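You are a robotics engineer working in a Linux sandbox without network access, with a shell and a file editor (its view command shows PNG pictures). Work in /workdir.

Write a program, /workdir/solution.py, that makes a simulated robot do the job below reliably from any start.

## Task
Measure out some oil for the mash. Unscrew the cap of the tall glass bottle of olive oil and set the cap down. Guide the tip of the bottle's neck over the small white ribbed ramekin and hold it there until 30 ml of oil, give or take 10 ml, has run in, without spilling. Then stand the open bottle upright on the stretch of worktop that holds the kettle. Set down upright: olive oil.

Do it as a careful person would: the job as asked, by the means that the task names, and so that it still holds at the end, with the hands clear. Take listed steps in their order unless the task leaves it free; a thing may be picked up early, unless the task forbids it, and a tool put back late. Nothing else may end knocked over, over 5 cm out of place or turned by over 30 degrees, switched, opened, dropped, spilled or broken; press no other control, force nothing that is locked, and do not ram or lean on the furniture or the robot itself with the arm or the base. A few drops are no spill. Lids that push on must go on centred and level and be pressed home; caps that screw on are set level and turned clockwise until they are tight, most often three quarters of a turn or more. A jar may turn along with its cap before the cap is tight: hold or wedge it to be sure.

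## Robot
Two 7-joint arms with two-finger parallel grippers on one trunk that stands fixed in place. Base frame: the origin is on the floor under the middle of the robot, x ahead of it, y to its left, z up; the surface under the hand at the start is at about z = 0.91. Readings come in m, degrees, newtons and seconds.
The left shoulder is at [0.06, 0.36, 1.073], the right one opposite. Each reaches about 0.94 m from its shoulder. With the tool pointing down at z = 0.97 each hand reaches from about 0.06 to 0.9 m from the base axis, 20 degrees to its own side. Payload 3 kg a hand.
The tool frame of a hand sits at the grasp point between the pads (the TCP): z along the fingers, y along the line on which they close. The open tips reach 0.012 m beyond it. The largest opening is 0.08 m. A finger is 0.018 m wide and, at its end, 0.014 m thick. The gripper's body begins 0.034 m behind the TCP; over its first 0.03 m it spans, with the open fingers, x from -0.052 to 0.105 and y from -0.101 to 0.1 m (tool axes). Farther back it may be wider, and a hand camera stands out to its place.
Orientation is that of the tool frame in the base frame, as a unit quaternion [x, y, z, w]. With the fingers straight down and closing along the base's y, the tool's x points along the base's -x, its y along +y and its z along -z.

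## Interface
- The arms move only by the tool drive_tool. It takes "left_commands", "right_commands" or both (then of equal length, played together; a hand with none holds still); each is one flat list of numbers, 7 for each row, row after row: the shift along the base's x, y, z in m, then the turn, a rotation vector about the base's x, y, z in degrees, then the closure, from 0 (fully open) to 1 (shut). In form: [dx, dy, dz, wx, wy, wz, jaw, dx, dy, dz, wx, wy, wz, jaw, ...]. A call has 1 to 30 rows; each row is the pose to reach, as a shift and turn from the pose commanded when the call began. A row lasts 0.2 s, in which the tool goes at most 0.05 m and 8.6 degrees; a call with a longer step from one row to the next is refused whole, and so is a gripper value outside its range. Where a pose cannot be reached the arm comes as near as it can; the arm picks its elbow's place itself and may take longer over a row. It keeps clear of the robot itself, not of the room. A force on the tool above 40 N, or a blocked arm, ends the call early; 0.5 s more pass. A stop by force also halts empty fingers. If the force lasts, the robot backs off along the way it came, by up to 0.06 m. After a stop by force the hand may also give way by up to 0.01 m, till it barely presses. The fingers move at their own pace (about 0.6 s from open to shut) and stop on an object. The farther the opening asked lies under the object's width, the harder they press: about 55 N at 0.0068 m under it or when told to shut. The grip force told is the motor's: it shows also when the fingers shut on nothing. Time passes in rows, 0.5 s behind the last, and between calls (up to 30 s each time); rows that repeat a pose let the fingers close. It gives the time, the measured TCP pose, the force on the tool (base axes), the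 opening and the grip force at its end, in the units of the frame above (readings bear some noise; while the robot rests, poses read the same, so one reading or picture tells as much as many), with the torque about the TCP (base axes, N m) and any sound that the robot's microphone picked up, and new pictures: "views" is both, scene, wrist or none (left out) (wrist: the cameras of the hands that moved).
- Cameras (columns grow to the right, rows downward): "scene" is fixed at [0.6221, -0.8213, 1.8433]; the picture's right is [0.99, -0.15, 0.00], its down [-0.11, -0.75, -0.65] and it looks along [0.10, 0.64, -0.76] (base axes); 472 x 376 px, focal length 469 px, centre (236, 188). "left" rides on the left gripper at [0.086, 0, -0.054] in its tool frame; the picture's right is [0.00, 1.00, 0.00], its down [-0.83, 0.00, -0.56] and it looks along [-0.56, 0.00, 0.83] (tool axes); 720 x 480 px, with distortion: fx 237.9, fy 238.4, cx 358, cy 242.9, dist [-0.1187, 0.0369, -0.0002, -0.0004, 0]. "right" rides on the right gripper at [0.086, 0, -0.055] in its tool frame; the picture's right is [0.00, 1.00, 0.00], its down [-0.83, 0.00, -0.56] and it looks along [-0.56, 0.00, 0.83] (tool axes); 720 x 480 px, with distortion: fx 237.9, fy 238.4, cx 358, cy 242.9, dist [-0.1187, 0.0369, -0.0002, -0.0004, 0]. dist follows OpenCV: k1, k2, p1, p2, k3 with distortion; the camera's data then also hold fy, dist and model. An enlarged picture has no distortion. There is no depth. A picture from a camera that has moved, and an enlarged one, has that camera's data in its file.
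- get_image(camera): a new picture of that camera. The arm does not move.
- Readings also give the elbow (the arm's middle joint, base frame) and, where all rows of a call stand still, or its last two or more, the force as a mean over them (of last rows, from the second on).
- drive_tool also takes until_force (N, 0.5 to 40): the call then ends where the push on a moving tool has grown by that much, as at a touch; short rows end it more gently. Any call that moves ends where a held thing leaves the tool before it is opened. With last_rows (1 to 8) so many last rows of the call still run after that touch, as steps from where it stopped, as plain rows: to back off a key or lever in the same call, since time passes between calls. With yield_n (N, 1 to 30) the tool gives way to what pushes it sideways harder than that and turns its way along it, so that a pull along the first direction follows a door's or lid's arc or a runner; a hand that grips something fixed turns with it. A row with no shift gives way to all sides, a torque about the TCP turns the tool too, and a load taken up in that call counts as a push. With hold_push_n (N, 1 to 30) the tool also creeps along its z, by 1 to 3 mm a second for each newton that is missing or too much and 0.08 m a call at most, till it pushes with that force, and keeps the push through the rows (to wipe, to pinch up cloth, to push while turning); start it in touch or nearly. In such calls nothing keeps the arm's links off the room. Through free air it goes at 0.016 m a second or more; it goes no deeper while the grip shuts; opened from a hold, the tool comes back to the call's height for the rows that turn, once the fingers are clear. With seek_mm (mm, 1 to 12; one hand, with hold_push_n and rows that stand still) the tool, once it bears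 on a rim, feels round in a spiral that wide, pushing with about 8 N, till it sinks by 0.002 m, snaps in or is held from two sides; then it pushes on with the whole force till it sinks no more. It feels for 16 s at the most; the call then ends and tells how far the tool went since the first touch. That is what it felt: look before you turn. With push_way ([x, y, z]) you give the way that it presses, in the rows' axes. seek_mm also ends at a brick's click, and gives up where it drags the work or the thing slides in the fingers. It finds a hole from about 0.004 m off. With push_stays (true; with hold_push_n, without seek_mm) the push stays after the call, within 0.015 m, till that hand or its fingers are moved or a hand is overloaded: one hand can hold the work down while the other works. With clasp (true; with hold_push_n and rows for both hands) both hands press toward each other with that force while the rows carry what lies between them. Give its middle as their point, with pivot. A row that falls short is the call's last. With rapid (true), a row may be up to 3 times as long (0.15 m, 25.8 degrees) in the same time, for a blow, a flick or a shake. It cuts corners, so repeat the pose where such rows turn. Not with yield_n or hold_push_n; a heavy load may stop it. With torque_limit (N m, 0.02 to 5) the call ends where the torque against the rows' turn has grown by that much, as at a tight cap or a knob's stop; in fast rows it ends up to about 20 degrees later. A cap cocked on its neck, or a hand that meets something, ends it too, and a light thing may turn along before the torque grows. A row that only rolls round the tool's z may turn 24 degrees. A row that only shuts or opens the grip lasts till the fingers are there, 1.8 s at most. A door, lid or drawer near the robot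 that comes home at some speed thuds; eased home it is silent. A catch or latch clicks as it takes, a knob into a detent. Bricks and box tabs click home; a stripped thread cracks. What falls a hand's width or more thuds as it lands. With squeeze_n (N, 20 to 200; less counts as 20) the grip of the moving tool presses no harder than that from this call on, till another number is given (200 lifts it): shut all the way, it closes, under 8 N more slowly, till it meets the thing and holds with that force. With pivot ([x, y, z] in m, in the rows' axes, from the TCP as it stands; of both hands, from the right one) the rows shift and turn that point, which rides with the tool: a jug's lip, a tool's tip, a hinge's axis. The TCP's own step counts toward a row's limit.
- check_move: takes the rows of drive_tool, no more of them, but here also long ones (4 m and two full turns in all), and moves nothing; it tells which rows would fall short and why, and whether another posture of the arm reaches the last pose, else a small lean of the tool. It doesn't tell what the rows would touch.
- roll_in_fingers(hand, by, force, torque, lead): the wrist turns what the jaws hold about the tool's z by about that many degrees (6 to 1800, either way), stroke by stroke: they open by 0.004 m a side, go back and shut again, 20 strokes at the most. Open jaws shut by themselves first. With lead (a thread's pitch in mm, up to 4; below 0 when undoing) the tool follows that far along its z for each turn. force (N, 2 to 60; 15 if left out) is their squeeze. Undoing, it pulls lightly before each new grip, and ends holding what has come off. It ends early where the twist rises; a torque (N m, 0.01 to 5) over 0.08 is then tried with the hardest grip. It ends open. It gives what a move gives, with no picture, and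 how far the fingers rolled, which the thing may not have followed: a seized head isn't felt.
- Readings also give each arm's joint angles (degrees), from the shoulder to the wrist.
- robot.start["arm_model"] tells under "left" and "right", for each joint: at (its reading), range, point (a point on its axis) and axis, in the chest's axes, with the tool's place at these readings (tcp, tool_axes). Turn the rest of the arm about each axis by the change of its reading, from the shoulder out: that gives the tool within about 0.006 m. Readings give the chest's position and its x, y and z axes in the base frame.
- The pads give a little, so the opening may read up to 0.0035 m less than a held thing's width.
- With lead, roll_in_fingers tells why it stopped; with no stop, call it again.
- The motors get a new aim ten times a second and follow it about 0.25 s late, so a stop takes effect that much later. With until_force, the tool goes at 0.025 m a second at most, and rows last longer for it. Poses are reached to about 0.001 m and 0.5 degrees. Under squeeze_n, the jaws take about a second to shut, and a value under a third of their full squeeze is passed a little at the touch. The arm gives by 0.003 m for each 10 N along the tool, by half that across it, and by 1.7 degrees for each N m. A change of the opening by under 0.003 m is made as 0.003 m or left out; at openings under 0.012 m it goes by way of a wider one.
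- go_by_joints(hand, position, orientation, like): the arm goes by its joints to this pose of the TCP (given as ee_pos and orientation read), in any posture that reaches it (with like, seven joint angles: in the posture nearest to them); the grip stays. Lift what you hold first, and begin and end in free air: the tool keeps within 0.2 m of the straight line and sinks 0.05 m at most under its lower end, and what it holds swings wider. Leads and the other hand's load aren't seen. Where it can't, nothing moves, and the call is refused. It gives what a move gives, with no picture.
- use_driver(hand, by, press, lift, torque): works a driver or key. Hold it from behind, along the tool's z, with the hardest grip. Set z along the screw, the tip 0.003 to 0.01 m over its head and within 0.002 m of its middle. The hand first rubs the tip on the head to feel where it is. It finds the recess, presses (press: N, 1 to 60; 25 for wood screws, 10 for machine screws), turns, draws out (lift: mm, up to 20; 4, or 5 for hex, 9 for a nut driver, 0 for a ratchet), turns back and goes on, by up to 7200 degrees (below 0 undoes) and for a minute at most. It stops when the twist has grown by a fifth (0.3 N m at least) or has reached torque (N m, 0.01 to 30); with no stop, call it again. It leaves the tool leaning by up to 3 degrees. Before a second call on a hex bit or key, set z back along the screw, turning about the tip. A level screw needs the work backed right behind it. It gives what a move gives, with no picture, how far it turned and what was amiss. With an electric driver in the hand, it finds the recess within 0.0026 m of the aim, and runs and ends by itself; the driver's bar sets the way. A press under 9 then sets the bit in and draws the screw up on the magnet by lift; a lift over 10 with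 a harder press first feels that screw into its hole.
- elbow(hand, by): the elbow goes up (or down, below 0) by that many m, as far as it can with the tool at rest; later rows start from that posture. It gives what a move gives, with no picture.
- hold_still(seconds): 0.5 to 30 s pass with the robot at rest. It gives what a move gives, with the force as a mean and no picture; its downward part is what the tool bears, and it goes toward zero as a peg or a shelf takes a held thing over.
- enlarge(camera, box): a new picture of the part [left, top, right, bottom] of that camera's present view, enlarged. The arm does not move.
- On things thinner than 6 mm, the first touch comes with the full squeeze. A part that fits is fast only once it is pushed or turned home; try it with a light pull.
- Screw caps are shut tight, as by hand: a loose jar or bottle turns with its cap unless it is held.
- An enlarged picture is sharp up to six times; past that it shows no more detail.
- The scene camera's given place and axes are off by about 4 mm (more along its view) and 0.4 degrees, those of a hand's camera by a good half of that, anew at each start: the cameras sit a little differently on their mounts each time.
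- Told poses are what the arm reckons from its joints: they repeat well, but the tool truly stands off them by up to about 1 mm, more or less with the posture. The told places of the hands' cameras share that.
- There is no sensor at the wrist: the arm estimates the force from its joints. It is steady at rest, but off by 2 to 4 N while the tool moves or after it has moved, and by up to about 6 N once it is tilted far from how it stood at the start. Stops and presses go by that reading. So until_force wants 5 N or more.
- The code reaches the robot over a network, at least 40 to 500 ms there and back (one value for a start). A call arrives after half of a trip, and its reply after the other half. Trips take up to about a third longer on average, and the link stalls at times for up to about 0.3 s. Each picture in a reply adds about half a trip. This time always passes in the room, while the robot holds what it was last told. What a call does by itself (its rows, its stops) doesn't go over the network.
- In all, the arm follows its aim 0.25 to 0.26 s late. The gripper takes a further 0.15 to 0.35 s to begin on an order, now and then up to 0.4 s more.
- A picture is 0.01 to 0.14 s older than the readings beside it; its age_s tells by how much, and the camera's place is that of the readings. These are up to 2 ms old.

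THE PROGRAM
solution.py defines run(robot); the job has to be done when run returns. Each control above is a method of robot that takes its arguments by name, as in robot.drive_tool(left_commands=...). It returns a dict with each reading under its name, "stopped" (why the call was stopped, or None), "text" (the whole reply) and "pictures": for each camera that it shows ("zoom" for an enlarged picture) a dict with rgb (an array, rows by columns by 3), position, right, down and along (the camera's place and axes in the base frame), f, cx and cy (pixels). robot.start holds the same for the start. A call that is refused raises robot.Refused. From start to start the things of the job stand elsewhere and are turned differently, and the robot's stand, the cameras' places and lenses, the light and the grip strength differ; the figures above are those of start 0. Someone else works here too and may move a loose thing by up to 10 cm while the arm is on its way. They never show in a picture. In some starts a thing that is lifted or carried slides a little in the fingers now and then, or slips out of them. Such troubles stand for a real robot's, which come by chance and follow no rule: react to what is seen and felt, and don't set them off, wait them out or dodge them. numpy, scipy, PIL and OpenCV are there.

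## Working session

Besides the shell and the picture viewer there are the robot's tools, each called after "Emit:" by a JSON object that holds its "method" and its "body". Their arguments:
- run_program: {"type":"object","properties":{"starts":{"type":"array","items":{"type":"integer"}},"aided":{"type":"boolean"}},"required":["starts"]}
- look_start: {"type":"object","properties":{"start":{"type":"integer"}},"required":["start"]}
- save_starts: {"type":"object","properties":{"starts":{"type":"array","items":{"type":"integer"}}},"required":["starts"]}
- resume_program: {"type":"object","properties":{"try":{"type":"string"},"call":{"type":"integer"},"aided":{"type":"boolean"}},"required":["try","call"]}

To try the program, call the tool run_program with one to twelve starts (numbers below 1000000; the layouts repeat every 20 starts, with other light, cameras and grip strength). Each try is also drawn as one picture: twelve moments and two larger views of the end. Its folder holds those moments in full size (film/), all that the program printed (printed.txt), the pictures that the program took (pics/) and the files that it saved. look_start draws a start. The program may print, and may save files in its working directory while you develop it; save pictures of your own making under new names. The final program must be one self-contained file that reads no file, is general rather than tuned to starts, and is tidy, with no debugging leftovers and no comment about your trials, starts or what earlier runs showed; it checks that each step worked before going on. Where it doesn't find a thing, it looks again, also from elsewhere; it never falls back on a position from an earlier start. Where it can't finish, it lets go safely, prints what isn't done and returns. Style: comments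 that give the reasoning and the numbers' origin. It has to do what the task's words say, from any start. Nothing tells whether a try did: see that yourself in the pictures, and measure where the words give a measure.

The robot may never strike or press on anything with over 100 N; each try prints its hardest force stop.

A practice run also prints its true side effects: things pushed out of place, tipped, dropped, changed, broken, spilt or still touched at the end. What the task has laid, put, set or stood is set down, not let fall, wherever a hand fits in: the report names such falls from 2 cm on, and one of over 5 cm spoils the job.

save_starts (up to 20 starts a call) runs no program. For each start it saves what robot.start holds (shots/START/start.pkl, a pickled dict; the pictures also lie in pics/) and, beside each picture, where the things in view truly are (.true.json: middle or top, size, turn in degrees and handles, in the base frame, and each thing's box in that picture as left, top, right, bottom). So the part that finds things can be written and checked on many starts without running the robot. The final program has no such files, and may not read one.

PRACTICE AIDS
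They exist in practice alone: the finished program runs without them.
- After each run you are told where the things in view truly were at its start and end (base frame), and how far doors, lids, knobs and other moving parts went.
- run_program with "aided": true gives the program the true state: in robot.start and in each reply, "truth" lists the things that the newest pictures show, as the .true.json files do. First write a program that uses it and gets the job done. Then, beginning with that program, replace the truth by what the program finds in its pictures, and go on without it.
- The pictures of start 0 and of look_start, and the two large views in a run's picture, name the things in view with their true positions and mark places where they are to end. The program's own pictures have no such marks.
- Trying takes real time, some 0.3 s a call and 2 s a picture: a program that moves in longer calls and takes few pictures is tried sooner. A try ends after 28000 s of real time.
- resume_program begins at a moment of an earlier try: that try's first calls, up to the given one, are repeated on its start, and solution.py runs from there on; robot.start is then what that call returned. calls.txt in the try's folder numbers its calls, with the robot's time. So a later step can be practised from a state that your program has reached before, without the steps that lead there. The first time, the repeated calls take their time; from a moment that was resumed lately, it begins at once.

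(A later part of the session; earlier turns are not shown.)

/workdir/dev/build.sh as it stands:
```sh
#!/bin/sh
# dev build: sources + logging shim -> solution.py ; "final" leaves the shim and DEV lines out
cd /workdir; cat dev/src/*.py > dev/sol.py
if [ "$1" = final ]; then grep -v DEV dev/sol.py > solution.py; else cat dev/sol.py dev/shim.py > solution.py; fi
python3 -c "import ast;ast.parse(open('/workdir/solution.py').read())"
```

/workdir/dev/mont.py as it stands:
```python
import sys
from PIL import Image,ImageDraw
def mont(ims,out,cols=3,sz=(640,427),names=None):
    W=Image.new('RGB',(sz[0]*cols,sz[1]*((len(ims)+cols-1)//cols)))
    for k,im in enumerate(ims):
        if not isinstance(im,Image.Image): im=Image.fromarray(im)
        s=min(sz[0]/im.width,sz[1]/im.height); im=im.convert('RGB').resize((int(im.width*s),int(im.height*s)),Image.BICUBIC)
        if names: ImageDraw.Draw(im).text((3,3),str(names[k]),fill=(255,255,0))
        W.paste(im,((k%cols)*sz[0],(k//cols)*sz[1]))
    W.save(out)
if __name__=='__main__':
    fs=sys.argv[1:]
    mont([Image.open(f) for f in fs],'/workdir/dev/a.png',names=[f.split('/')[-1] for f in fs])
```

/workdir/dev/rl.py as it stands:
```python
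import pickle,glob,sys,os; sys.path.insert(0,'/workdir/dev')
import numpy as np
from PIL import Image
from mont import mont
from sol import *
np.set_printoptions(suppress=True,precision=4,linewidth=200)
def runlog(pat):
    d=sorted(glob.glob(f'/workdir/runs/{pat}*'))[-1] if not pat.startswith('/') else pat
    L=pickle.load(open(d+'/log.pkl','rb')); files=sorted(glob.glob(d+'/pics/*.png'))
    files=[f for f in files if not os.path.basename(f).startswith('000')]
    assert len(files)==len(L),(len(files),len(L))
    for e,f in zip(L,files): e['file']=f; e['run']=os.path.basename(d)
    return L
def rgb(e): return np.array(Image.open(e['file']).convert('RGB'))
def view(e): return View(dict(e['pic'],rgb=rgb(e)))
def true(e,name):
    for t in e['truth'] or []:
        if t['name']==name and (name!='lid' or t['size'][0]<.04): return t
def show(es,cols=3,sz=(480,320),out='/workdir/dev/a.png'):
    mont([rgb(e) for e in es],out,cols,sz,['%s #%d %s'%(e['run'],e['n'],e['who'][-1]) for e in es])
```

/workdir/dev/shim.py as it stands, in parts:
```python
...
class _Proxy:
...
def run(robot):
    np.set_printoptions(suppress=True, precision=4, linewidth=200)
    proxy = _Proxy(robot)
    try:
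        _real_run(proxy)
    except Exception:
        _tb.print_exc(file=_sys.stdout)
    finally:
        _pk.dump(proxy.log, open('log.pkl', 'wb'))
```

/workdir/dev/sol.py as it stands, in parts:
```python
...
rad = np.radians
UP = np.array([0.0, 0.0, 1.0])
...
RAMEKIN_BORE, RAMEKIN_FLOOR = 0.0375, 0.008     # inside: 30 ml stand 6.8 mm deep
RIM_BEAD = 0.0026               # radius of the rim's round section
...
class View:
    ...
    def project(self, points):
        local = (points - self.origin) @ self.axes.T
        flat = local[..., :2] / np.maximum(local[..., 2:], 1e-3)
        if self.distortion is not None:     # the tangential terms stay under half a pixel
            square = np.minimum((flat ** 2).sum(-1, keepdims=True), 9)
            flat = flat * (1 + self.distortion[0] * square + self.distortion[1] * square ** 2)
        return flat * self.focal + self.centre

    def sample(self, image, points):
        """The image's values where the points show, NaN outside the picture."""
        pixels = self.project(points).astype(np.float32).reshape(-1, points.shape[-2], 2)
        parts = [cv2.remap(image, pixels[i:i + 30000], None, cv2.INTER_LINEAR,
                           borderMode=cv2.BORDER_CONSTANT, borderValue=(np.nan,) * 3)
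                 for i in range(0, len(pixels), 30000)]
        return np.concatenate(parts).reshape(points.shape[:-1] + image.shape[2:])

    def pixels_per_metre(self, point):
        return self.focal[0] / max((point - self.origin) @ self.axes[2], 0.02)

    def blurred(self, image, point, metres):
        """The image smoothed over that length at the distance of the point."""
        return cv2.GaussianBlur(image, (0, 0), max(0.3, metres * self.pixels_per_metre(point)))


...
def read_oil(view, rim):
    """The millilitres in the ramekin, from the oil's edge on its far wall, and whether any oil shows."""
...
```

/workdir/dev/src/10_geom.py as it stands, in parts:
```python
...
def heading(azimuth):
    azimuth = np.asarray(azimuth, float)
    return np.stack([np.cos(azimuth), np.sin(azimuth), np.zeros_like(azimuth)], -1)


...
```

Emit:
{"method": "run_program", "body": {"starts": [1,5,0], "aided": true}}

```text
start 1: the program ran to its end; ended at 306 s after 330 calls; force stops 0; side effects: none; picture: runs/012_start1/film.png
truly, at the start (base frame, m): olive oil bottle middle [0.605, -0.04, 1.054], turned -72.0 degrees; ramekin middle [0.696, -0.24, 0.933], turned -104.0 degrees; right kitchen unit worktop top [0.788, -0.199, 0.91], turned -90.0 degrees; lid middle [0.605, -0.04, 1.191], turned -72.0 degrees; kettle lid middle [0.899, -0.275, 1.125], turned to -0.0 degrees (shut 0.0, open 82.0); tumbler middle [0.744, -0.4, 0.956], turned 180.0 degrees
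truly, at the end (base frame, m): olive oil bottle middle [0.646, -0.121, 1.054], turned -67.0 degrees; ramekin middle [0.696, -0.24, 0.933], turned -104.0 degrees; right kitchen unit worktop top [0.788, -0.199, 0.91], turned -90.0 degrees
truly, parts that move: kettle lid turns from 0 (shut) to 82 (open) degrees: -0 at the start, -0 to -0 on the way, -0 at the end; kitchen unit cupboard drawer slides from 0 (shut) to 475 (open) mm: 0 at the start, 0 to 0 on the way, 0 at the end; kettle switch turns from 0 (shut) to 14 (open) degrees: 0 at the start, 0 to 0 on the way, 0 at the end; microwave door turns from 0 (shut) to 100 (open) degrees: 0 at the start, 0 to 0 on the way, 0 at the end
t
DEV ramekin right [ 0.693  -0.2388] 0.91 [ 0.6942 -0.2414  0.9614] 0.91
#306 293.6 park/travel/hop go_by l [0.5447, 0.1204, 1.4162] F[1.2, -0.5, -2.2] gap 0.0799 q[44, 1, -15, 68, -5, 100, 27] dq 17.5
Planning anew: the left arm left its way: another posture.
#307  take_stock/locate_bottle enlar right
#308  take_stock/locate_bottle enlar right
DEV bottle right [ 0.6465 -0.1238] 204 0.90
#309  take_stock/locate_ramekin enlar right
#310  take_stock/locate_ramekin enlar right
DEV ramekin right [ 0.6934 -0.2384] 0.91 [ 0.6942 -0.2414  0.9614] 0.91
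#311 296.4 park/travel/hop go_by l [0.5447, 0.1204, 1.4162] F[1.1, -0.5, -2.4] gap 0.0799 q[44, 1, -15, 68, -5, 100, 27] dq 17.5
Planning anew: the left arm left its way: another posture.
#312  take_stock/locate_bottle enlar right
#313  take_stock/locate_bottle enlar right
DEV bottle right [ 0.6465 -0.1237] 204 0.90
#314  take_stock/locate_ramekin enlar right
#315  take_stock/locate_ramekin enlar right
DEV ramekin right [ 0.6929 -0.2389] 0.91 [ 0.7097 -0.239   0.9237] 0.61
#316 299.2 park/travel/hop go_by l [0.5447, 0.1204, 1.4162] F[1.2, -0.4, -2.4] gap 0.0799 q[44, 1, -15, 68, -5, 100, 27] dq 17.5
Planning anew: the left arm left its way: another posture.
#317  take_stock/locate_bottle enlar right
#318  take_stock/locate_bottle enlar right
DEV bottle right [ 0.6465 -0.1237] 204 0.90
#319  take_stock/locate_ramekin enlar right
#320  take_stock/locate_ramekin enlar right
DEV ramekin right [ 0.6933 -0.2385] 0.91 [ 0.71   -0.2388  0.9231] 0.60
#321 302.1 park/travel/hop go_by l [0.5447, 0.1204, 1.4162] F[1.2, -0.5, -2.3] gap 0.0799 q[44, 1, -15, 68, -5, 100, 27] dq 17.5
Planning anew: the left arm left its way: another posture.
#322  take_stock/locate_bottle enlar right
#323  take_stock/locate_bottle enlar right
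DEV bottle right [ 0.6465 -0.1235] 204 0.91
#324  take_stock/locate_ramekin enlar right
#325  take_stock/locate_ramekin enlar right
DEV ramekin right [ 0.6928 -0.239 ] 0.91 [ 0.7098 -0.2391  0.9237] 0.56
#326 304.9 park/travel/hop go_by l [0.5447, 0.1204, 1.4162] F[1.2, -0.4, -2.3] gap 0.0799 q[44, 1, -15, 68, -5, 100, 27] dq 17.5
Planning anew: the left arm left its way: another posture.
#327  take_stock/locate_bottle enlar right
#328  take_stock/locate_bottle enlar right
DEV bottle right [ 0.6465 -0.1238] 204 0.90
#329  take_stock/locate_ramekin enlar right
#330  take_stock/locate_ramekin enlar right
DEV ramekin right [ 0.6932 -0.2386] 0.91 [ 0.6938 -0.2415  0.9624] 0.86
Giving up: the scene kept changing.

start 5: the program ran to its end; ended at 271 s after 204 calls; force stops 0; side effects: none; picture: runs/012_start5/film.png
truly, at the start (base frame, m): olive oil bottle middle [0.642, -0.133, 1.054], turned -73.0 degrees; ramekin middle [0.765, 0.094, 0.933], turned -39.0 degrees; right kitchen unit worktop top [0.788, -0.099, 0.91], turned -90.0 degrees; lid middle [0.642, -0.133, 1.191], turned -73.0 degrees
truly, at the end (base frame, m): olive oil bottle middle [0.725, -0.031, 1.054], turned -100.0 degrees; ramekin middle [0.765, 0.094, 0.933], turned -39.0 degrees; right kitchen unit worktop top [0.788, -0.099, 0.91], turned -90.0 degrees
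truly, parts that move: kettle lid turns from 0 (shut) to 82 (open) degrees: -0 at the start, -0 to -0 on the way, -0 at the end; kitchen unit cupboard drawer slides from 0 (shut) to 475 (open) mm: 0 at the start, 0 to 0 on the way, 0 at the end; kettle switch turns from 0 (shut) to 14 (open) degrees: 0 at the start, 0 to 0 on the way, 0 at the end; microwave door turns from 0 (shut) to 100 (open) degrees: 0 at the start, 0 to 0 on the way, 0 at the end
3, 1.3748] F[0.9, -0.5, -1.5] gap 0.0799 q[5, 7, 21, 66, -11, 101, 37] dq 0.8
#189 247.7 park/travel/hop go_by r [0.5446, -0.2798, 1.4148] F[-1.6, -0.4, 0.3] gap 0.0799 q[5, -10, 5, 82, -1, 96, 9] dq 0.7
      TRUE olive oil bottle (0.732, -0.036, 1.08, -102.0, 2)
#190 249.3 stand_bottle/carry drive l [0.7127, -0.0307, 1.0648] F[1.9, -0.3, -3.3] gap 0.0608 q[32, 24, 2, 106, -148, 45, -25]
      TRUE olive oil bottle (0.732, -0.035, 1.08, -102.0, 2)
#191  stand_bottle/carry get_i left
#192 250.5 stand_bottle/carry drive l [0.7113, -0.0289, 1.0648] F[2.6, 0.1, -3.3] gap 0.0608 q[32, 24, 2, 106, -146, 46, -26]
      TRUE olive oil bottle (0.73, -0.033, 1.08, -101.0, 2)
#193  stand_bottle/carry get_i left
      TRUE olive oil bottle (0.73, -0.034, 1.08, -101.0, 2)
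#194 251.8 stand_bottle/carry drive l [0.7102, -0.0278, 1.0655] F[2.4, 0.1, -2.9] gap 0.0608 q[32, 24, 2, 106, -145, 46, -27]
      TRUE olive oil bottle (0.729, -0.032, 1.081, -100.0, 2)
#195  stand_bottle/carry get_i left
#196 257.1 stand_bottle/put_down/touch_down drive l [0.7101, -0.0276, 1.0394] F[2.1, -0.8, 1.9] gap 0.0608 q[33, 26, 2, 107, -147, 49, -25] STOP stopped in row 22 (left hand): the force on the tool changed by as much as was asked; the commanded pose now lies on the row's line, as far along as the tool got
      TRUE olive oil bottle (0.729, -0.032, 1.055, -100.0, 2)
#197 259.2 stand_bottle/put_down/jaws drive l [0.7103, -0.0278, 1.0393] F[1.9, -0.5, 1.1] gap 0.0677 q[33, 26, 2, 106, -146, 49, -25]
      TRUE olive oil bottle (0.725, -0.031, 1.054, -100.0, 0)
#198 261.1 stand_bottle/put_down/jaws drive l [0.7103, -0.0277, 1.0394] F[1.8, -0.4, 1.1] gap 0.0796 q[33, 26, 2, 106, -146, 49, -25]
#199 263.4 stand_bottle/put_down drive l [0.641, -0.0152, 1.0395] F[1.8, -0.2, 1.2] gap 0.0796 q[35, 17, 4, 121, -145, 55, -24]
#200  stand_bottle/put_down get_i left
DEV stood [ 0.7191 -0.0288] [0.0001 0.0005] 0.45
#201 265.6 park/travel/hop go_by l [0.6156, -0.026, 1.1922] F[2.1, -0.2, 1.3] gap 0.0796 q[37, 7, 9, 116, -114, 63, -18] dq 6.8
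#202 267.2 park/travel/hop go_by l [0.5456, -0.0174, 1.2915] F[1.2, -0.6, 1.4] gap 0.0796 q[40, -4, 13, 111, -83, 70, -12] dq 12.6
#203 269.0 park/travel/hop go_by l [0.5771, 0.0939, 1.3458] F[1.4, -0.3, 2.9] gap 0.0796 q[34, -1, 7, 90, -44, 85, 8] dq 2.0
#204 270.8 park/travel/hop go_by l [0.5451, 0.1201, 1.4147] F[0.8, 0.7, 1.2] gap 0.0796 q[27, 1, 1, 68, -6, 100, 27] dq 8.4
Done: 31 ml of oil are in the ramekin, and the open bottle stands on the worktop.

start 0: the program ran to its end; ended at 272 s after 215 calls; force stops 1, the hardest at 50 N; side effects: oil is still touched; picture: runs/012_start0/film.png
truly, at the start (base frame, m): olive oil bottle middle [0.734, -0.205, 1.054], turned -48.0 degrees; ramekin middle [0.737, 0.039, 0.933], turned 50.0 degrees; right kitchen unit worktop top [0.788, -0.149, 0.91], turned -90.0 degrees; lid middle [0.734, -0.205, 1.191], turned -48.0 degrees; kettle lid middle [0.898, -0.226, 1.125], turned to -0.0 degrees (shut 0.0, open 82.0); tumbler middle [0.657, -0.35, 0.956], turned 180.0 degrees
truly, at the end (base frame, m): olive oil bottle middle [0.705, -0.045, 1.056], turned -101.0 degrees; ramekin middle [0.737, 0.039, 0.933], turned 50.0 degrees; right kitchen unit worktop top [0.788, -0.149, 0.91], turned -90.0 degrees; sponge middle [0.89, 0.04, 0.926]; kettle lid middle [0.898, -0.226, 1.125], turned to -0.0 degrees (shut 0.0, open 82.0); kettle switch middle [0.801, -0.278, 0.948], turned to 0.0 degrees (shut 0.0, open 14.0); kettle middle [0.898, -0.254, 1.024], turned -90.0 degrees; kettle base middle [0.898, -0.222, 0.921], turned -90.0 degrees; lid middle [0.998, 0.04, 1.124], turned -90.0 degrees; dish soap middle [0.998, 0.04, 1.021], turned -90.0 degrees; tumbler middle [0.657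, -0.35, 0.956], turned 180.0 degrees; lid middle [0.789, -0.363, 0.92], turned 177.0 degrees
truly, parts that move: kettle lid turns from 0 (shut) to 82 (open) degrees: -0 at the start, -0 to -0 on the way, -0 at the end; kettle switch turns from 0 (shut) to 14 (open) degrees: 0 at the start, 0 to 0 on the way, 0 at the end; kitchen unit cupboard drawer slides from 0 (shut) to 475 (open) mm: 0 at the start, 0 to 0 on the way, 0 at the end; microwave door turns from 0 (shut) to 100 (open) degrees: 0 at the start, 0 to 0 on the way, 0 at the end; right wall cupboard cupboard door turns from 0 (shut) to 94 (open) degrees: 0 at the start, 0 to 0 on the way, 0 at the end
pour/travel/hop go_by r [0.6164, 0.092, 1.2442] F[0.4, 0.5, -0.2] gap 0.0796 q[31, 23, 9, 66, 4, 77, 32] dq 0.2 cpu 1.1
#193  pour/__init__ enlar right
DEV gauge [0.7377 0.0417 0.9563] 0.51 [ 0.0021 -0.0053]
Planning anew: the ramekin is no longer where it stood.
#194  take_stock/locate_ramekin enlar right
#195  take_stock/locate_ramekin enlar right
DEV ramekin right [0.6441 0.0001] 0.19 [0.6446 0.0002 0.9597] 0.35
#196  take_stock/locate_ramekin enlar scene
#197  take_stock/locate_ramekin enlar scene
DEV ramekin scene [0.736  0.0473] 0.50 [0.7307 0.0198 0.9847] 0.49
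#198 263.4 pour/travel/hop go_by r [0.6132, 0.097, 1.2251] F[-2.1, 0.1, -0.6] gap 0.0796 q[37, 23, 6, 69, -10, 75, 37] dq 0.4 cpu 1.0
#199  pour/__init__ enlar right
DEV gauge [0.7387 0.0417 0.9534] 0.49 [ 0.0027 -0.0057]
Planning anew: the ramekin is no longer where it stood.
#200  take_stock/locate_ramekin enlar right
#201  take_stock/locate_ramekin enlar right
DEV ramekin right [0.7364 0.0451] 0.33 [0.7429 0.0416 0.9489] 0.47
#202  take_stock/locate_ramekin enlar scene
#203  take_stock/locate_ramekin enlar scene
DEV ramekin scene [0.7364 0.0468] 0.51 [0.7313 0.0231 0.9812] 0.53
#204 267.1 pour/travel/hop go_by r [0.5631, 0.0271, 1.2559] F[-1.4, 0.5, 0.5] gap 0.0796 q[37, 15, 5, 72, -12, 92, 40] dq 3.0 cpu 1.0
#205  pour/__init__ enlar right
      TRUE olive oil bottle (0.705, -0.046, 1.056, -101.0, 9)
DEV gauge [0.7324 0.0464 0.964 ] 0.26 [-0.0039 -0.0004]
Planning anew: the ramekin is no longer where it stood.
#206  take_stock/locate_ramekin enlar right
      TRUE olive oil bottle (0.705, -0.045, 1.056, -101.0, 9)
#207  take_stock/locate_ramekin enlar right
DEV ramekin right [ 0.7788 -0.0578] 0.26 [ 0.7732 -0.0575  0.9557] 0.40
#208  take_stock/locate_ramekin enlar scene
#209  take_stock/locate_ramekin enlar scene
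DEV ramekin scene [0.7359 0.0472] 0.50 [0.7314 0.0238 0.9807] 0.55
#210 270.9 pour/travel/hop go_by r [0.5826, 0.1407, 1.3016] F[0.2, 0.4, -1.1] gap 0.0796 q[39, 24, 9, 58, -7, 79, 35] dq 3.0 cpu 1.0
#211  pour/__init__ enlar right
DEV gauge [0.7351 0.0425 0.9604] 0.56 [-0.0008 -0.0047]
Planning anew: the ramekin is no longer where it stood.
#212  take_stock/locate_ramekin enlar right
#213  take_stock/locate_ramekin enlar right
DEV ramekin right [0.738 0.045] 0.38 [0.7349 0.0425 0.9607] 0.60
#214  take_stock/locate_ramekin enlar scene
#215  take_stock/locate_ramekin enlar scene
DEV ramekin scene [0.7363 0.0476] 0.51 [0.7364 0.0489 0.9546] 0.55
Giving up: the scene kept changing.
```

```bash
cd /workdir
python3 - <<'E'
s=open('dev/shim.py').read()
s=s.replace('''    proxy = _Proxy(robot)
    try:
''','''    proxy = _Proxy(robot); out = _sys.stdout; _sys.stdout = open('log.txt', 'w')
    try:
''')
s+='''        _sys.stdout.close(); _sys.stdout = out
        print(*[l[:160] for l in open('log.txt').read().split('\\n') if l and not l.startswith(('#', 'DEV', '  '))][-6:], sep='\\n')
'''
open('dev/shim.py','w').write(s)
E
for r in 012_start1 012_start5; do grep -E "DEV (t |oil|mouth|gauge|cap|centre|stood)|Planning" runs/$r/printed.txt | cut -c1-100 | awk '/DEV t /{ if ($9=="False") {printf "%s ", $6; next} else {printf "[%s %s %s r%s] ", $3,$6,$8,$12; next}} {print}' | sed 's/ wet//g' | cut -c1-2500 | head -24; done
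```

```text
DEV centre [ 0.6043 -0.0396] [-0.0023  0.0071] 0.42
DEV cap [ 0.6041 -0.0426] [ 0.603  -0.0368] [ 0.6045 -0.0392]
DEV gauge [ 0.6922 -0.2449  0.9545] 0.81 [-0.0008 -0.0058]
DEV mouth [ 0.1535  0.     -0.0005] 0.72
DEV mouth [0.15   0.     0.0005] 0.83
[104.1 81.99 0.0 r0.0] [105.5 83.27 0.0 r0.0] [107.0 84.10 0.0 r0.0] [108.4 85.05 0.0 r0.0] [109.8 86.22 0.0 r0.0] [111.2 87.01 0.0 r0.0] [112.6 88.18 0.0 r0.0] [114.0 89.10 0.0 r0.0] [115.4 89.84 0.0 r0.0] [116.8 91.14 0.0 r0.0] [118.2 92.00 0.0 r0.0] [119.6 93.03 0.0 r0.0] [121.0 93.93 0.0 r0.0] [122.4 94.83 0.0 r0.0] [123.7 94.83 13.3 r10.2] DEV oil 15.5
[130.3 92.99 15.5 r0.0] [131.6 92.99 16.3 r0.7] [132.9 92.99 17.7 r1.0] [134.2 92.99 16.8 r0.0] [135.6 93.39 17.2 r0.3] [136.9 93.39 15.9 r0.0] [138.2 93.39 16.3 r0.3] [139.5 93.39 16.6 r0.2] [141.7 93.66 17.2 r0.3] [143.0 93.66 19.4 r1.7] [144.3 93.66 23.9 r3.4] [145.6 93.66 24.7 r0.7] [146.9 93.66 25.6 r0.7] [148.2 93.66 25.6 r0.0] [149.6 93.98 26.3 r0.5] [150.9 93.98 28.7 r1.9] DEV oil 19.9
[156.8 92.20 25.6 r0.0] [158.1 92.20 24.1 r0.0] [159.4 92.20 25.4 r1.0] [160.7 92.20 22.8 r0.0] [162.1 92.47 25.2 r1.7] [163.4 92.47 25.0 r0.0] [164.7 92.47 24.5 r0.0] [166.0 92.47 24.3 r0.0] [167.4 92.92 24.5 r0.2] [168.7 92.92 24.3 r0.0] [170.0 92.92 22.1 r0.0] [171.3 92.92 26.1 r3.1] DEV oil 21.9
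[177.2 90.59 25.2 r0.0] [178.5 90.52 23.9 r0.0] [179.8 90.52 24.7 r0.7] [181.1 90.52 24.7 r0.0] [182.5 91.26 25.2 r0.3] [183.8 91.26 23.4 r0.0] [185.1 91.26 21.9 r0.0] [186.4 91.26 24.7 r2.2] [187.8 91.26 24.1 r0.0] [189.2 91.26 25.4 r0.9] [190.5 91.26 24.7 r0.0] [191.8 91.26 24.3 r0.0] [193.1 91.26 26.1 r1.4] [194.4 91.26 25.2 r0.0] [195.8 91.91 25.6 r0.3] [197.1 91.91 23.9 r0.0] [198.4 91.91 24.7 r0.7] [199.8 91.91 25.2 r0.3] [201.2 92.50 25.6 r0.3] [202.5 92.50 23.9 r0.0] [203.8 92.50 25.2 r1.0] [205.1 92.50 24.7 r0.0] [206.5 92.50 24.5 r0.0] [207.8 92.50 24.7 r0.2] [209.1 92.50 23.6 r0.0] [210.4 92.50 21.2 r0.0] [211.8 93.08 24.7 r2.5] [213.2 93.08 25.0 r0.2] [214.4 93.08 24.7 r0.0] [215.8 93.08 25.2 r0.3] [217.2 93.62 23.0 r0.0] [218.5 93.62 23.6 r0.5] [219.8 93.62 24.5 r0.7] [221.1 93.62 22.1 r0.0] [222.5 93.89 23.6 r1.1] [223.8 93.89 24.1 r0.3] [225.1 93.89 24.3 r0.2] [226.4 93.89 23.9 r0.0] [227.8 94.47 24.7 r0.6] [229.2 94.47 23.4 r0.0] [230.5 94.47 23.2 r0.0] [231.8 94.47 23.9 r0.5] [233.2 94.47 23.4 r0.0] [234.5 94.47 23.4 r0.0] [235.8 94.47 23.9 r0.3] [237.2 94.47 22.3 r0.0] [238.6 95.17 29.6 r5.2] DEV oil 26.5
DEV stood [ 0.645  -0.1193] [-0.0008  0.0018] 0.46
Planning anew: the left arm left its way: another posture.
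Planning anew: the left arm left its way: another posture.
Planning anew: the left arm left its way: another posture.
Planning anew: the left arm left its way: another posture.
Planning anew: the left arm left its way: another posture.
Planning anew: the left arm left its way: another posture.
Planning anew: the left arm left its way: another posture.
Planning anew: the left arm left its way: another posture.
Planning anew: the left arm left its way: another posture.
Planning anew: the left arm left its way: another posture.
Planning anew: the left arm left its way: another posture.
Planning anew: the left arm left its way: another posture.
DEV centre [ 0.638  -0.1357] [0. 0.] 0.30
DEV cap [ 0.6453 -0.1413] [ 0.6384 -0.1318] [ 0.6378 -0.1352]
DEV gauge [0.7608 0.0956 0.9567] 0.94 [0.0029 0.0029]
DEV mouth [0.1585 0.     0.019 ] 0.58
DEV mouth [0.149  0.     0.0215] 0.56
[139.1 -81.82 0.0 r0.0] [140.7 -83.19 0.0 r0.0] [142.4 -84.17 0.0 r0.0] [144.1 -85.15 0.0 r0.0] [145.7 -86.13 0.0 r0.0] [147.4 -87.10 0.0 r0.0] [149.1 -88.08 0.0 r0.0] [150.8 -89.05 0.0 r0.0] [152.4 -90.00 0.0 r0.0] [154.1 -90.99 0.0 r0.0] [155.7 -92.02 0.0 r0.0] [157.4 -93.11 0.0 r0.0] [159.0 -94.15 0.0 r0.0] [160.7 -95.13 0.0 r0.0] [162.2 -95.13 14.1 r9.4] DEV oil 16.3
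[168.7 -92.94 16.3 r0.0] [170.2 -92.77 16.3 r0.0] [171.8 -92.77 16.3 r0.0] [173.5 -93.43 16.3 r0.0] [175.2 -93.43 16.1 r0.0] [176.8 -93.43 16.3 r0.1] [178.4 -93.43 16.3 r0.0] [180.0 -93.43 16.3 r0.0] [181.6 -93.43 16.3 r0.0] [183.2 -93.81 16.1 r0.0] [184.8 -93.81 16.1 r0.0] [186.4 -93.81 16.1 r0.0] [188.0 -94.38 16.6 r0.3] [189.6 -94.38 15.9 r0.0] [191.1 -94.38 15.9 r0.0] [192.8 -94.83 16.1 r0.1] [194.4 -94.83 24.7 r5.4] DEV oil 23.4
[201.1 -92.87 23.0 r0.0] [202.7 -92.87 22.8 r0.0] [204.2 -92.87 23.0 r0.1] [206.0 -93.33 23.0 r0.0] [207.6 -93.33 23.0 r0.0] [209.1 -93.33 23.0 r0.0] [210.8 -93.79 22.5 r0.0] [212.3 -93.79 23.0 r0.3] [213.9 -93.79 23.0 r0.0] [215.6 -93.79 23.0 r0.0] [217.1 -93.79 23.0 r0.0] [218.7 -93.79 23.2 r0.1] [220.5 -94.28 23.0 r0.0] [222.1 -94.28 22.8 r0.0] [223.6 -94.28 23.0 r0.1] [225.3 -94.94 23.0 r0.0] [226.9 -94.94 23.0 r0.0] [228.5 -94.94 23.0 r0.0] [230.2 -95.35 23.4 r0.3] [231.7 -95.35 31.6 r5.4] DEV oil 31.4
DEV stood [ 0.7191 -0.0288] [0.0001 0.0005] 0.45
```

```bash
cd /workdir/dev; cat > t3.py <<'E'
from rl import *
import re
ims=[];names=[]
for run in ('012_start1','012_start5'):
    L=runlog(run); G=[e for e in L if e['who'][-1] in('meter','pour','__init__')]
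    g=re.search(r'DEV gauge \[([^\]]*)\]',open(f'../runs/{run}/printed.txt').read()).group(1); rim=np.array(g.split(),float)
    o=[read_oil(view(e),rim) for e in G]; k=[i for i,x in enumerate(o) if x[1]][0]
    rest=[i for i,e in enumerate(G) if e['who'][-1]=='pour' and i>k]
    for i in (k-1,k,rest[0],rest[-1]):
        v=view(G[i]); c=v.project(rim); r=int(.05*v.pixels_per_metre(rim)); u,w=c.astype(int)
        im=cv2.resize(rgb(G[i])[max(w-r,0):w+r,max(u-r,0):u+r],(400,400))
        far=np.arctan2(*(rim-v.origin)[1::-1]); pts=rim+RAMEKIN_BORE*heading(far+rad(np.linspace(-70,70,400)))[None]+(np.linspace(.03,0,120)[:,None,None]-.046+RIM_BEAD)*UP
        gr=v.sample(v.blurred(v.green,rim,.0003),pts); gr=np.repeat(((gr-np.median(gr[:10]))*600+60).clip(0,255)[...,None],3,2); col=(v.sample(v.rgb,pts)*1.5).clip(0,255)
        gr[88,::5]=col[88,::5]=(255,0,0)
        ims.append(np.vstack([im,col,gr]).astype('uint8')); names.append('%s #%d %.1f'%(run,G[i]['n'],o[i][0]))
mont(ims,'a.png',4,(400,640),names)
E
python3 t3.py
```

```text
(no output)
```

View /workdir/dev/a.png

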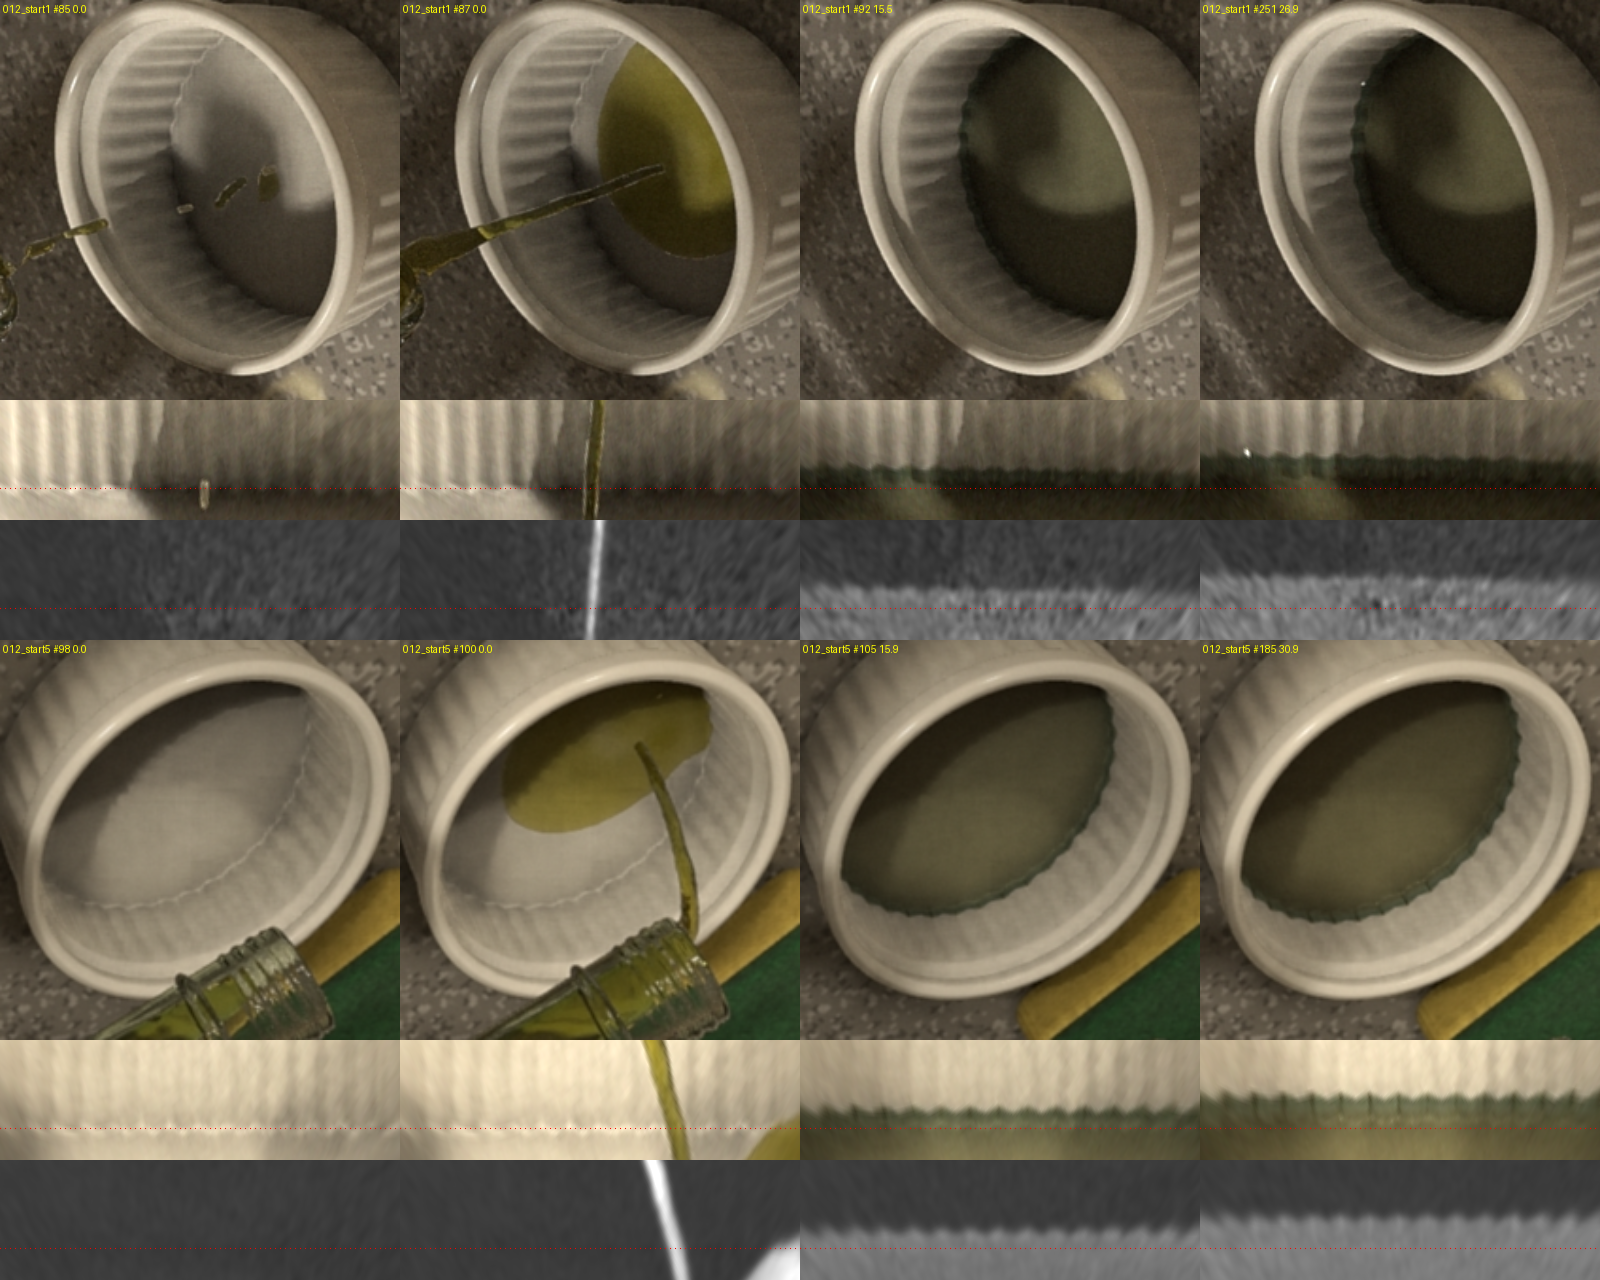

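```bash
cd /workdir; ls; ls dev dev/src runs; wc -l dev/src/*; cat dev/build.sh; cat dev/shim.py
```

```text
dev
pics
runs
shots
solution.py
start0
dev:
a.png
b.png
build.sh
common.py
e1.py
e2.py
e3.py
e4.py
e5.py
exp_base.py
exp_survey.py
kin.py
lay.py
m_left0.png
m_left1.png
m_left2.png
m_left3.png
m_right0.png
m_right1.png
m_right2.png
m_right3.png
m_scene0.png
m_scene1.png
mont.py
rl.py
shim.py
sol.py
src
study.py
t2.py
t3.py
tg.py
tp.py
tv.py

dev/src:
00_head.py
10_geom.py
20_arm.py
30_world.py
40_vision.py
50_plan.py
60_rig.py
70_job.py

runs:
002_start5
003_start5
004_start5
005_start5
006_start5
007_start5
008_start5
009_start0
009_start1
009_start2
009_start3
009_start4
009_start5
009_start6
009_start7
009_start8
009_start9
010_start10
010_start11
010_start12
010_start13
010_start14
010_start15
010_start16
010_start17
010_start18
010_start19
011_start1
012_start0
012_start1
012_start5
   52 dev/src/00_head.py
   59 dev/src/10_geom.py
  112 dev/src/20_arm.py
   76 dev/src/30_world.py
  348 dev/src/40_vision.py
  412 dev/src/50_plan.py
  110 dev/src/60_rig.py
  492 dev/src/70_job.py
 1661 total
#!/bin/sh
# dev build: sources + logging shim -> solution.py ; "final" leaves the shim and DEV lines out
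cd /workdir; cat dev/src/*.py > dev/sol.py
if [ "$1" = final ]; then grep -v DEV dev/sol.py > solution.py; else cat dev/sol.py dev/shim.py > solution.py; fi
python3 -c "import ast;ast.parse(open('/workdir/solution.py').read())"


# ======== development shim: logs every call; never part of the final program ========
import pickle as _pk, sys as _sys, time as _time, traceback as _tb
_real_run = run
class _Proxy:
    def __init__(s, robot):
        s._r = robot; s.start = robot.start; s.Refused = robot.Refused; s.log = []; s.st = {}; s.n = 0; s.seen = {}; s.cpu = _time.process_time()
    def __getattr__(s, name):
        def f(**kw):
            s.n += 1; cpu = _time.process_time() - s.cpu
            who = [fr.name for fr in _tb.extract_stack()[:-1] if fr.name not in ('call', 'look', 'zoom', 'drive', 'move', 'shift', 'do', 'carry_on', 'run', '<lambda>', '<module>', '_run_code', '_run_module_as_main')][-3:]
            try:
                r = getattr(s._r, name)(**kw)
            except s.Refused as e:
                print('#%d REFUSED %s %s' % (s.n, name, e)); raise
            hand = kw.get('hand') or ('left' if 'left_commands' in kw else 'right' if 'right_commands' in kw else None)
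            line = '#%d %s %s %s' % (s.n, r.get('time', ''), '/'.join(who), name[:5])
            if hand:
                line += ' %s %s F%s gap %.4f q%s' % (hand[0], r[hand + '_ee_pos'], r[hand + '_ft_force'], r[hand + '_finger_gap'], [round(x) for x in r[hand + '_joint angles']])
                if 'like' in kw: line += ' dq %.1f' % np.abs(np.array(kw['like']) - r[hand + '_joint angles']).max()
            else: line += ' ' + str(kw.get('camera', ''))
            if cpu > 1: line += ' cpu %.1f' % cpu
            if r.get('stopped'): line += ' STOP ' + r['stopped']
            extra = [l for l in r['text'].split('\n') if l.strip() and not l.startswith(('left_', 'right_', 'chest', 'time', 'taken', 'stops so', 'left joints allow', 'right joints allow', 'stopped')) and 'times; it has' not in l]
            if extra: line += ' TEXT ' + ' | '.join(extra)[:300]
            for t in r.get('truth') or []:
                if t['name'] in ('olive oil bottle', 'ramekin', 'tumbler') or (t['name'] == 'lid' and t['size'][0] < 0.04):
                    v = (*t['centre'], t['yaw'], t.get('tilt', 0))
                    if s.seen.get(t['name']) != v: line += '\n      TRUE %s %s' % (t['name'], v); s.seen[t['name']] = v
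            print(line); s.st.update({k: v for k, v in r.items() if k not in ('pictures', 'truth', 'text')})
            for c, p in (r.get('pictures') or {}).items():
                s.log.append(dict(n=s.n, who=who, camera=kw.get('camera', c), kind=c, pic={k: v for k, v in p.items() if k != 'rgb'}, truth=r.get('truth'),
                                  state=dict(s.st)))
            s.cpu = _time.process_time()
            return r
        return f
def run(robot):
    np.set_printoptions(suppress=True, precision=4, linewidth=200)
    proxy = _Proxy(robot); out = _sys.stdout; _sys.stdout = open('log.txt', 'w')
    try:
        _real_run(proxy)
    except Exception:
        _tb.print_exc(file=_sys.stdout)
    finally:
        _pk.dump(proxy.log, open('log.pkl', 'wb'))
        _sys.stdout.close(); _sys.stdout = out
        print(*[l[:160] for l in open('log.txt').read().split('\n') if l and not l.startswith(('#', 'DEV', '  '))][-6:], sep='\n')
```

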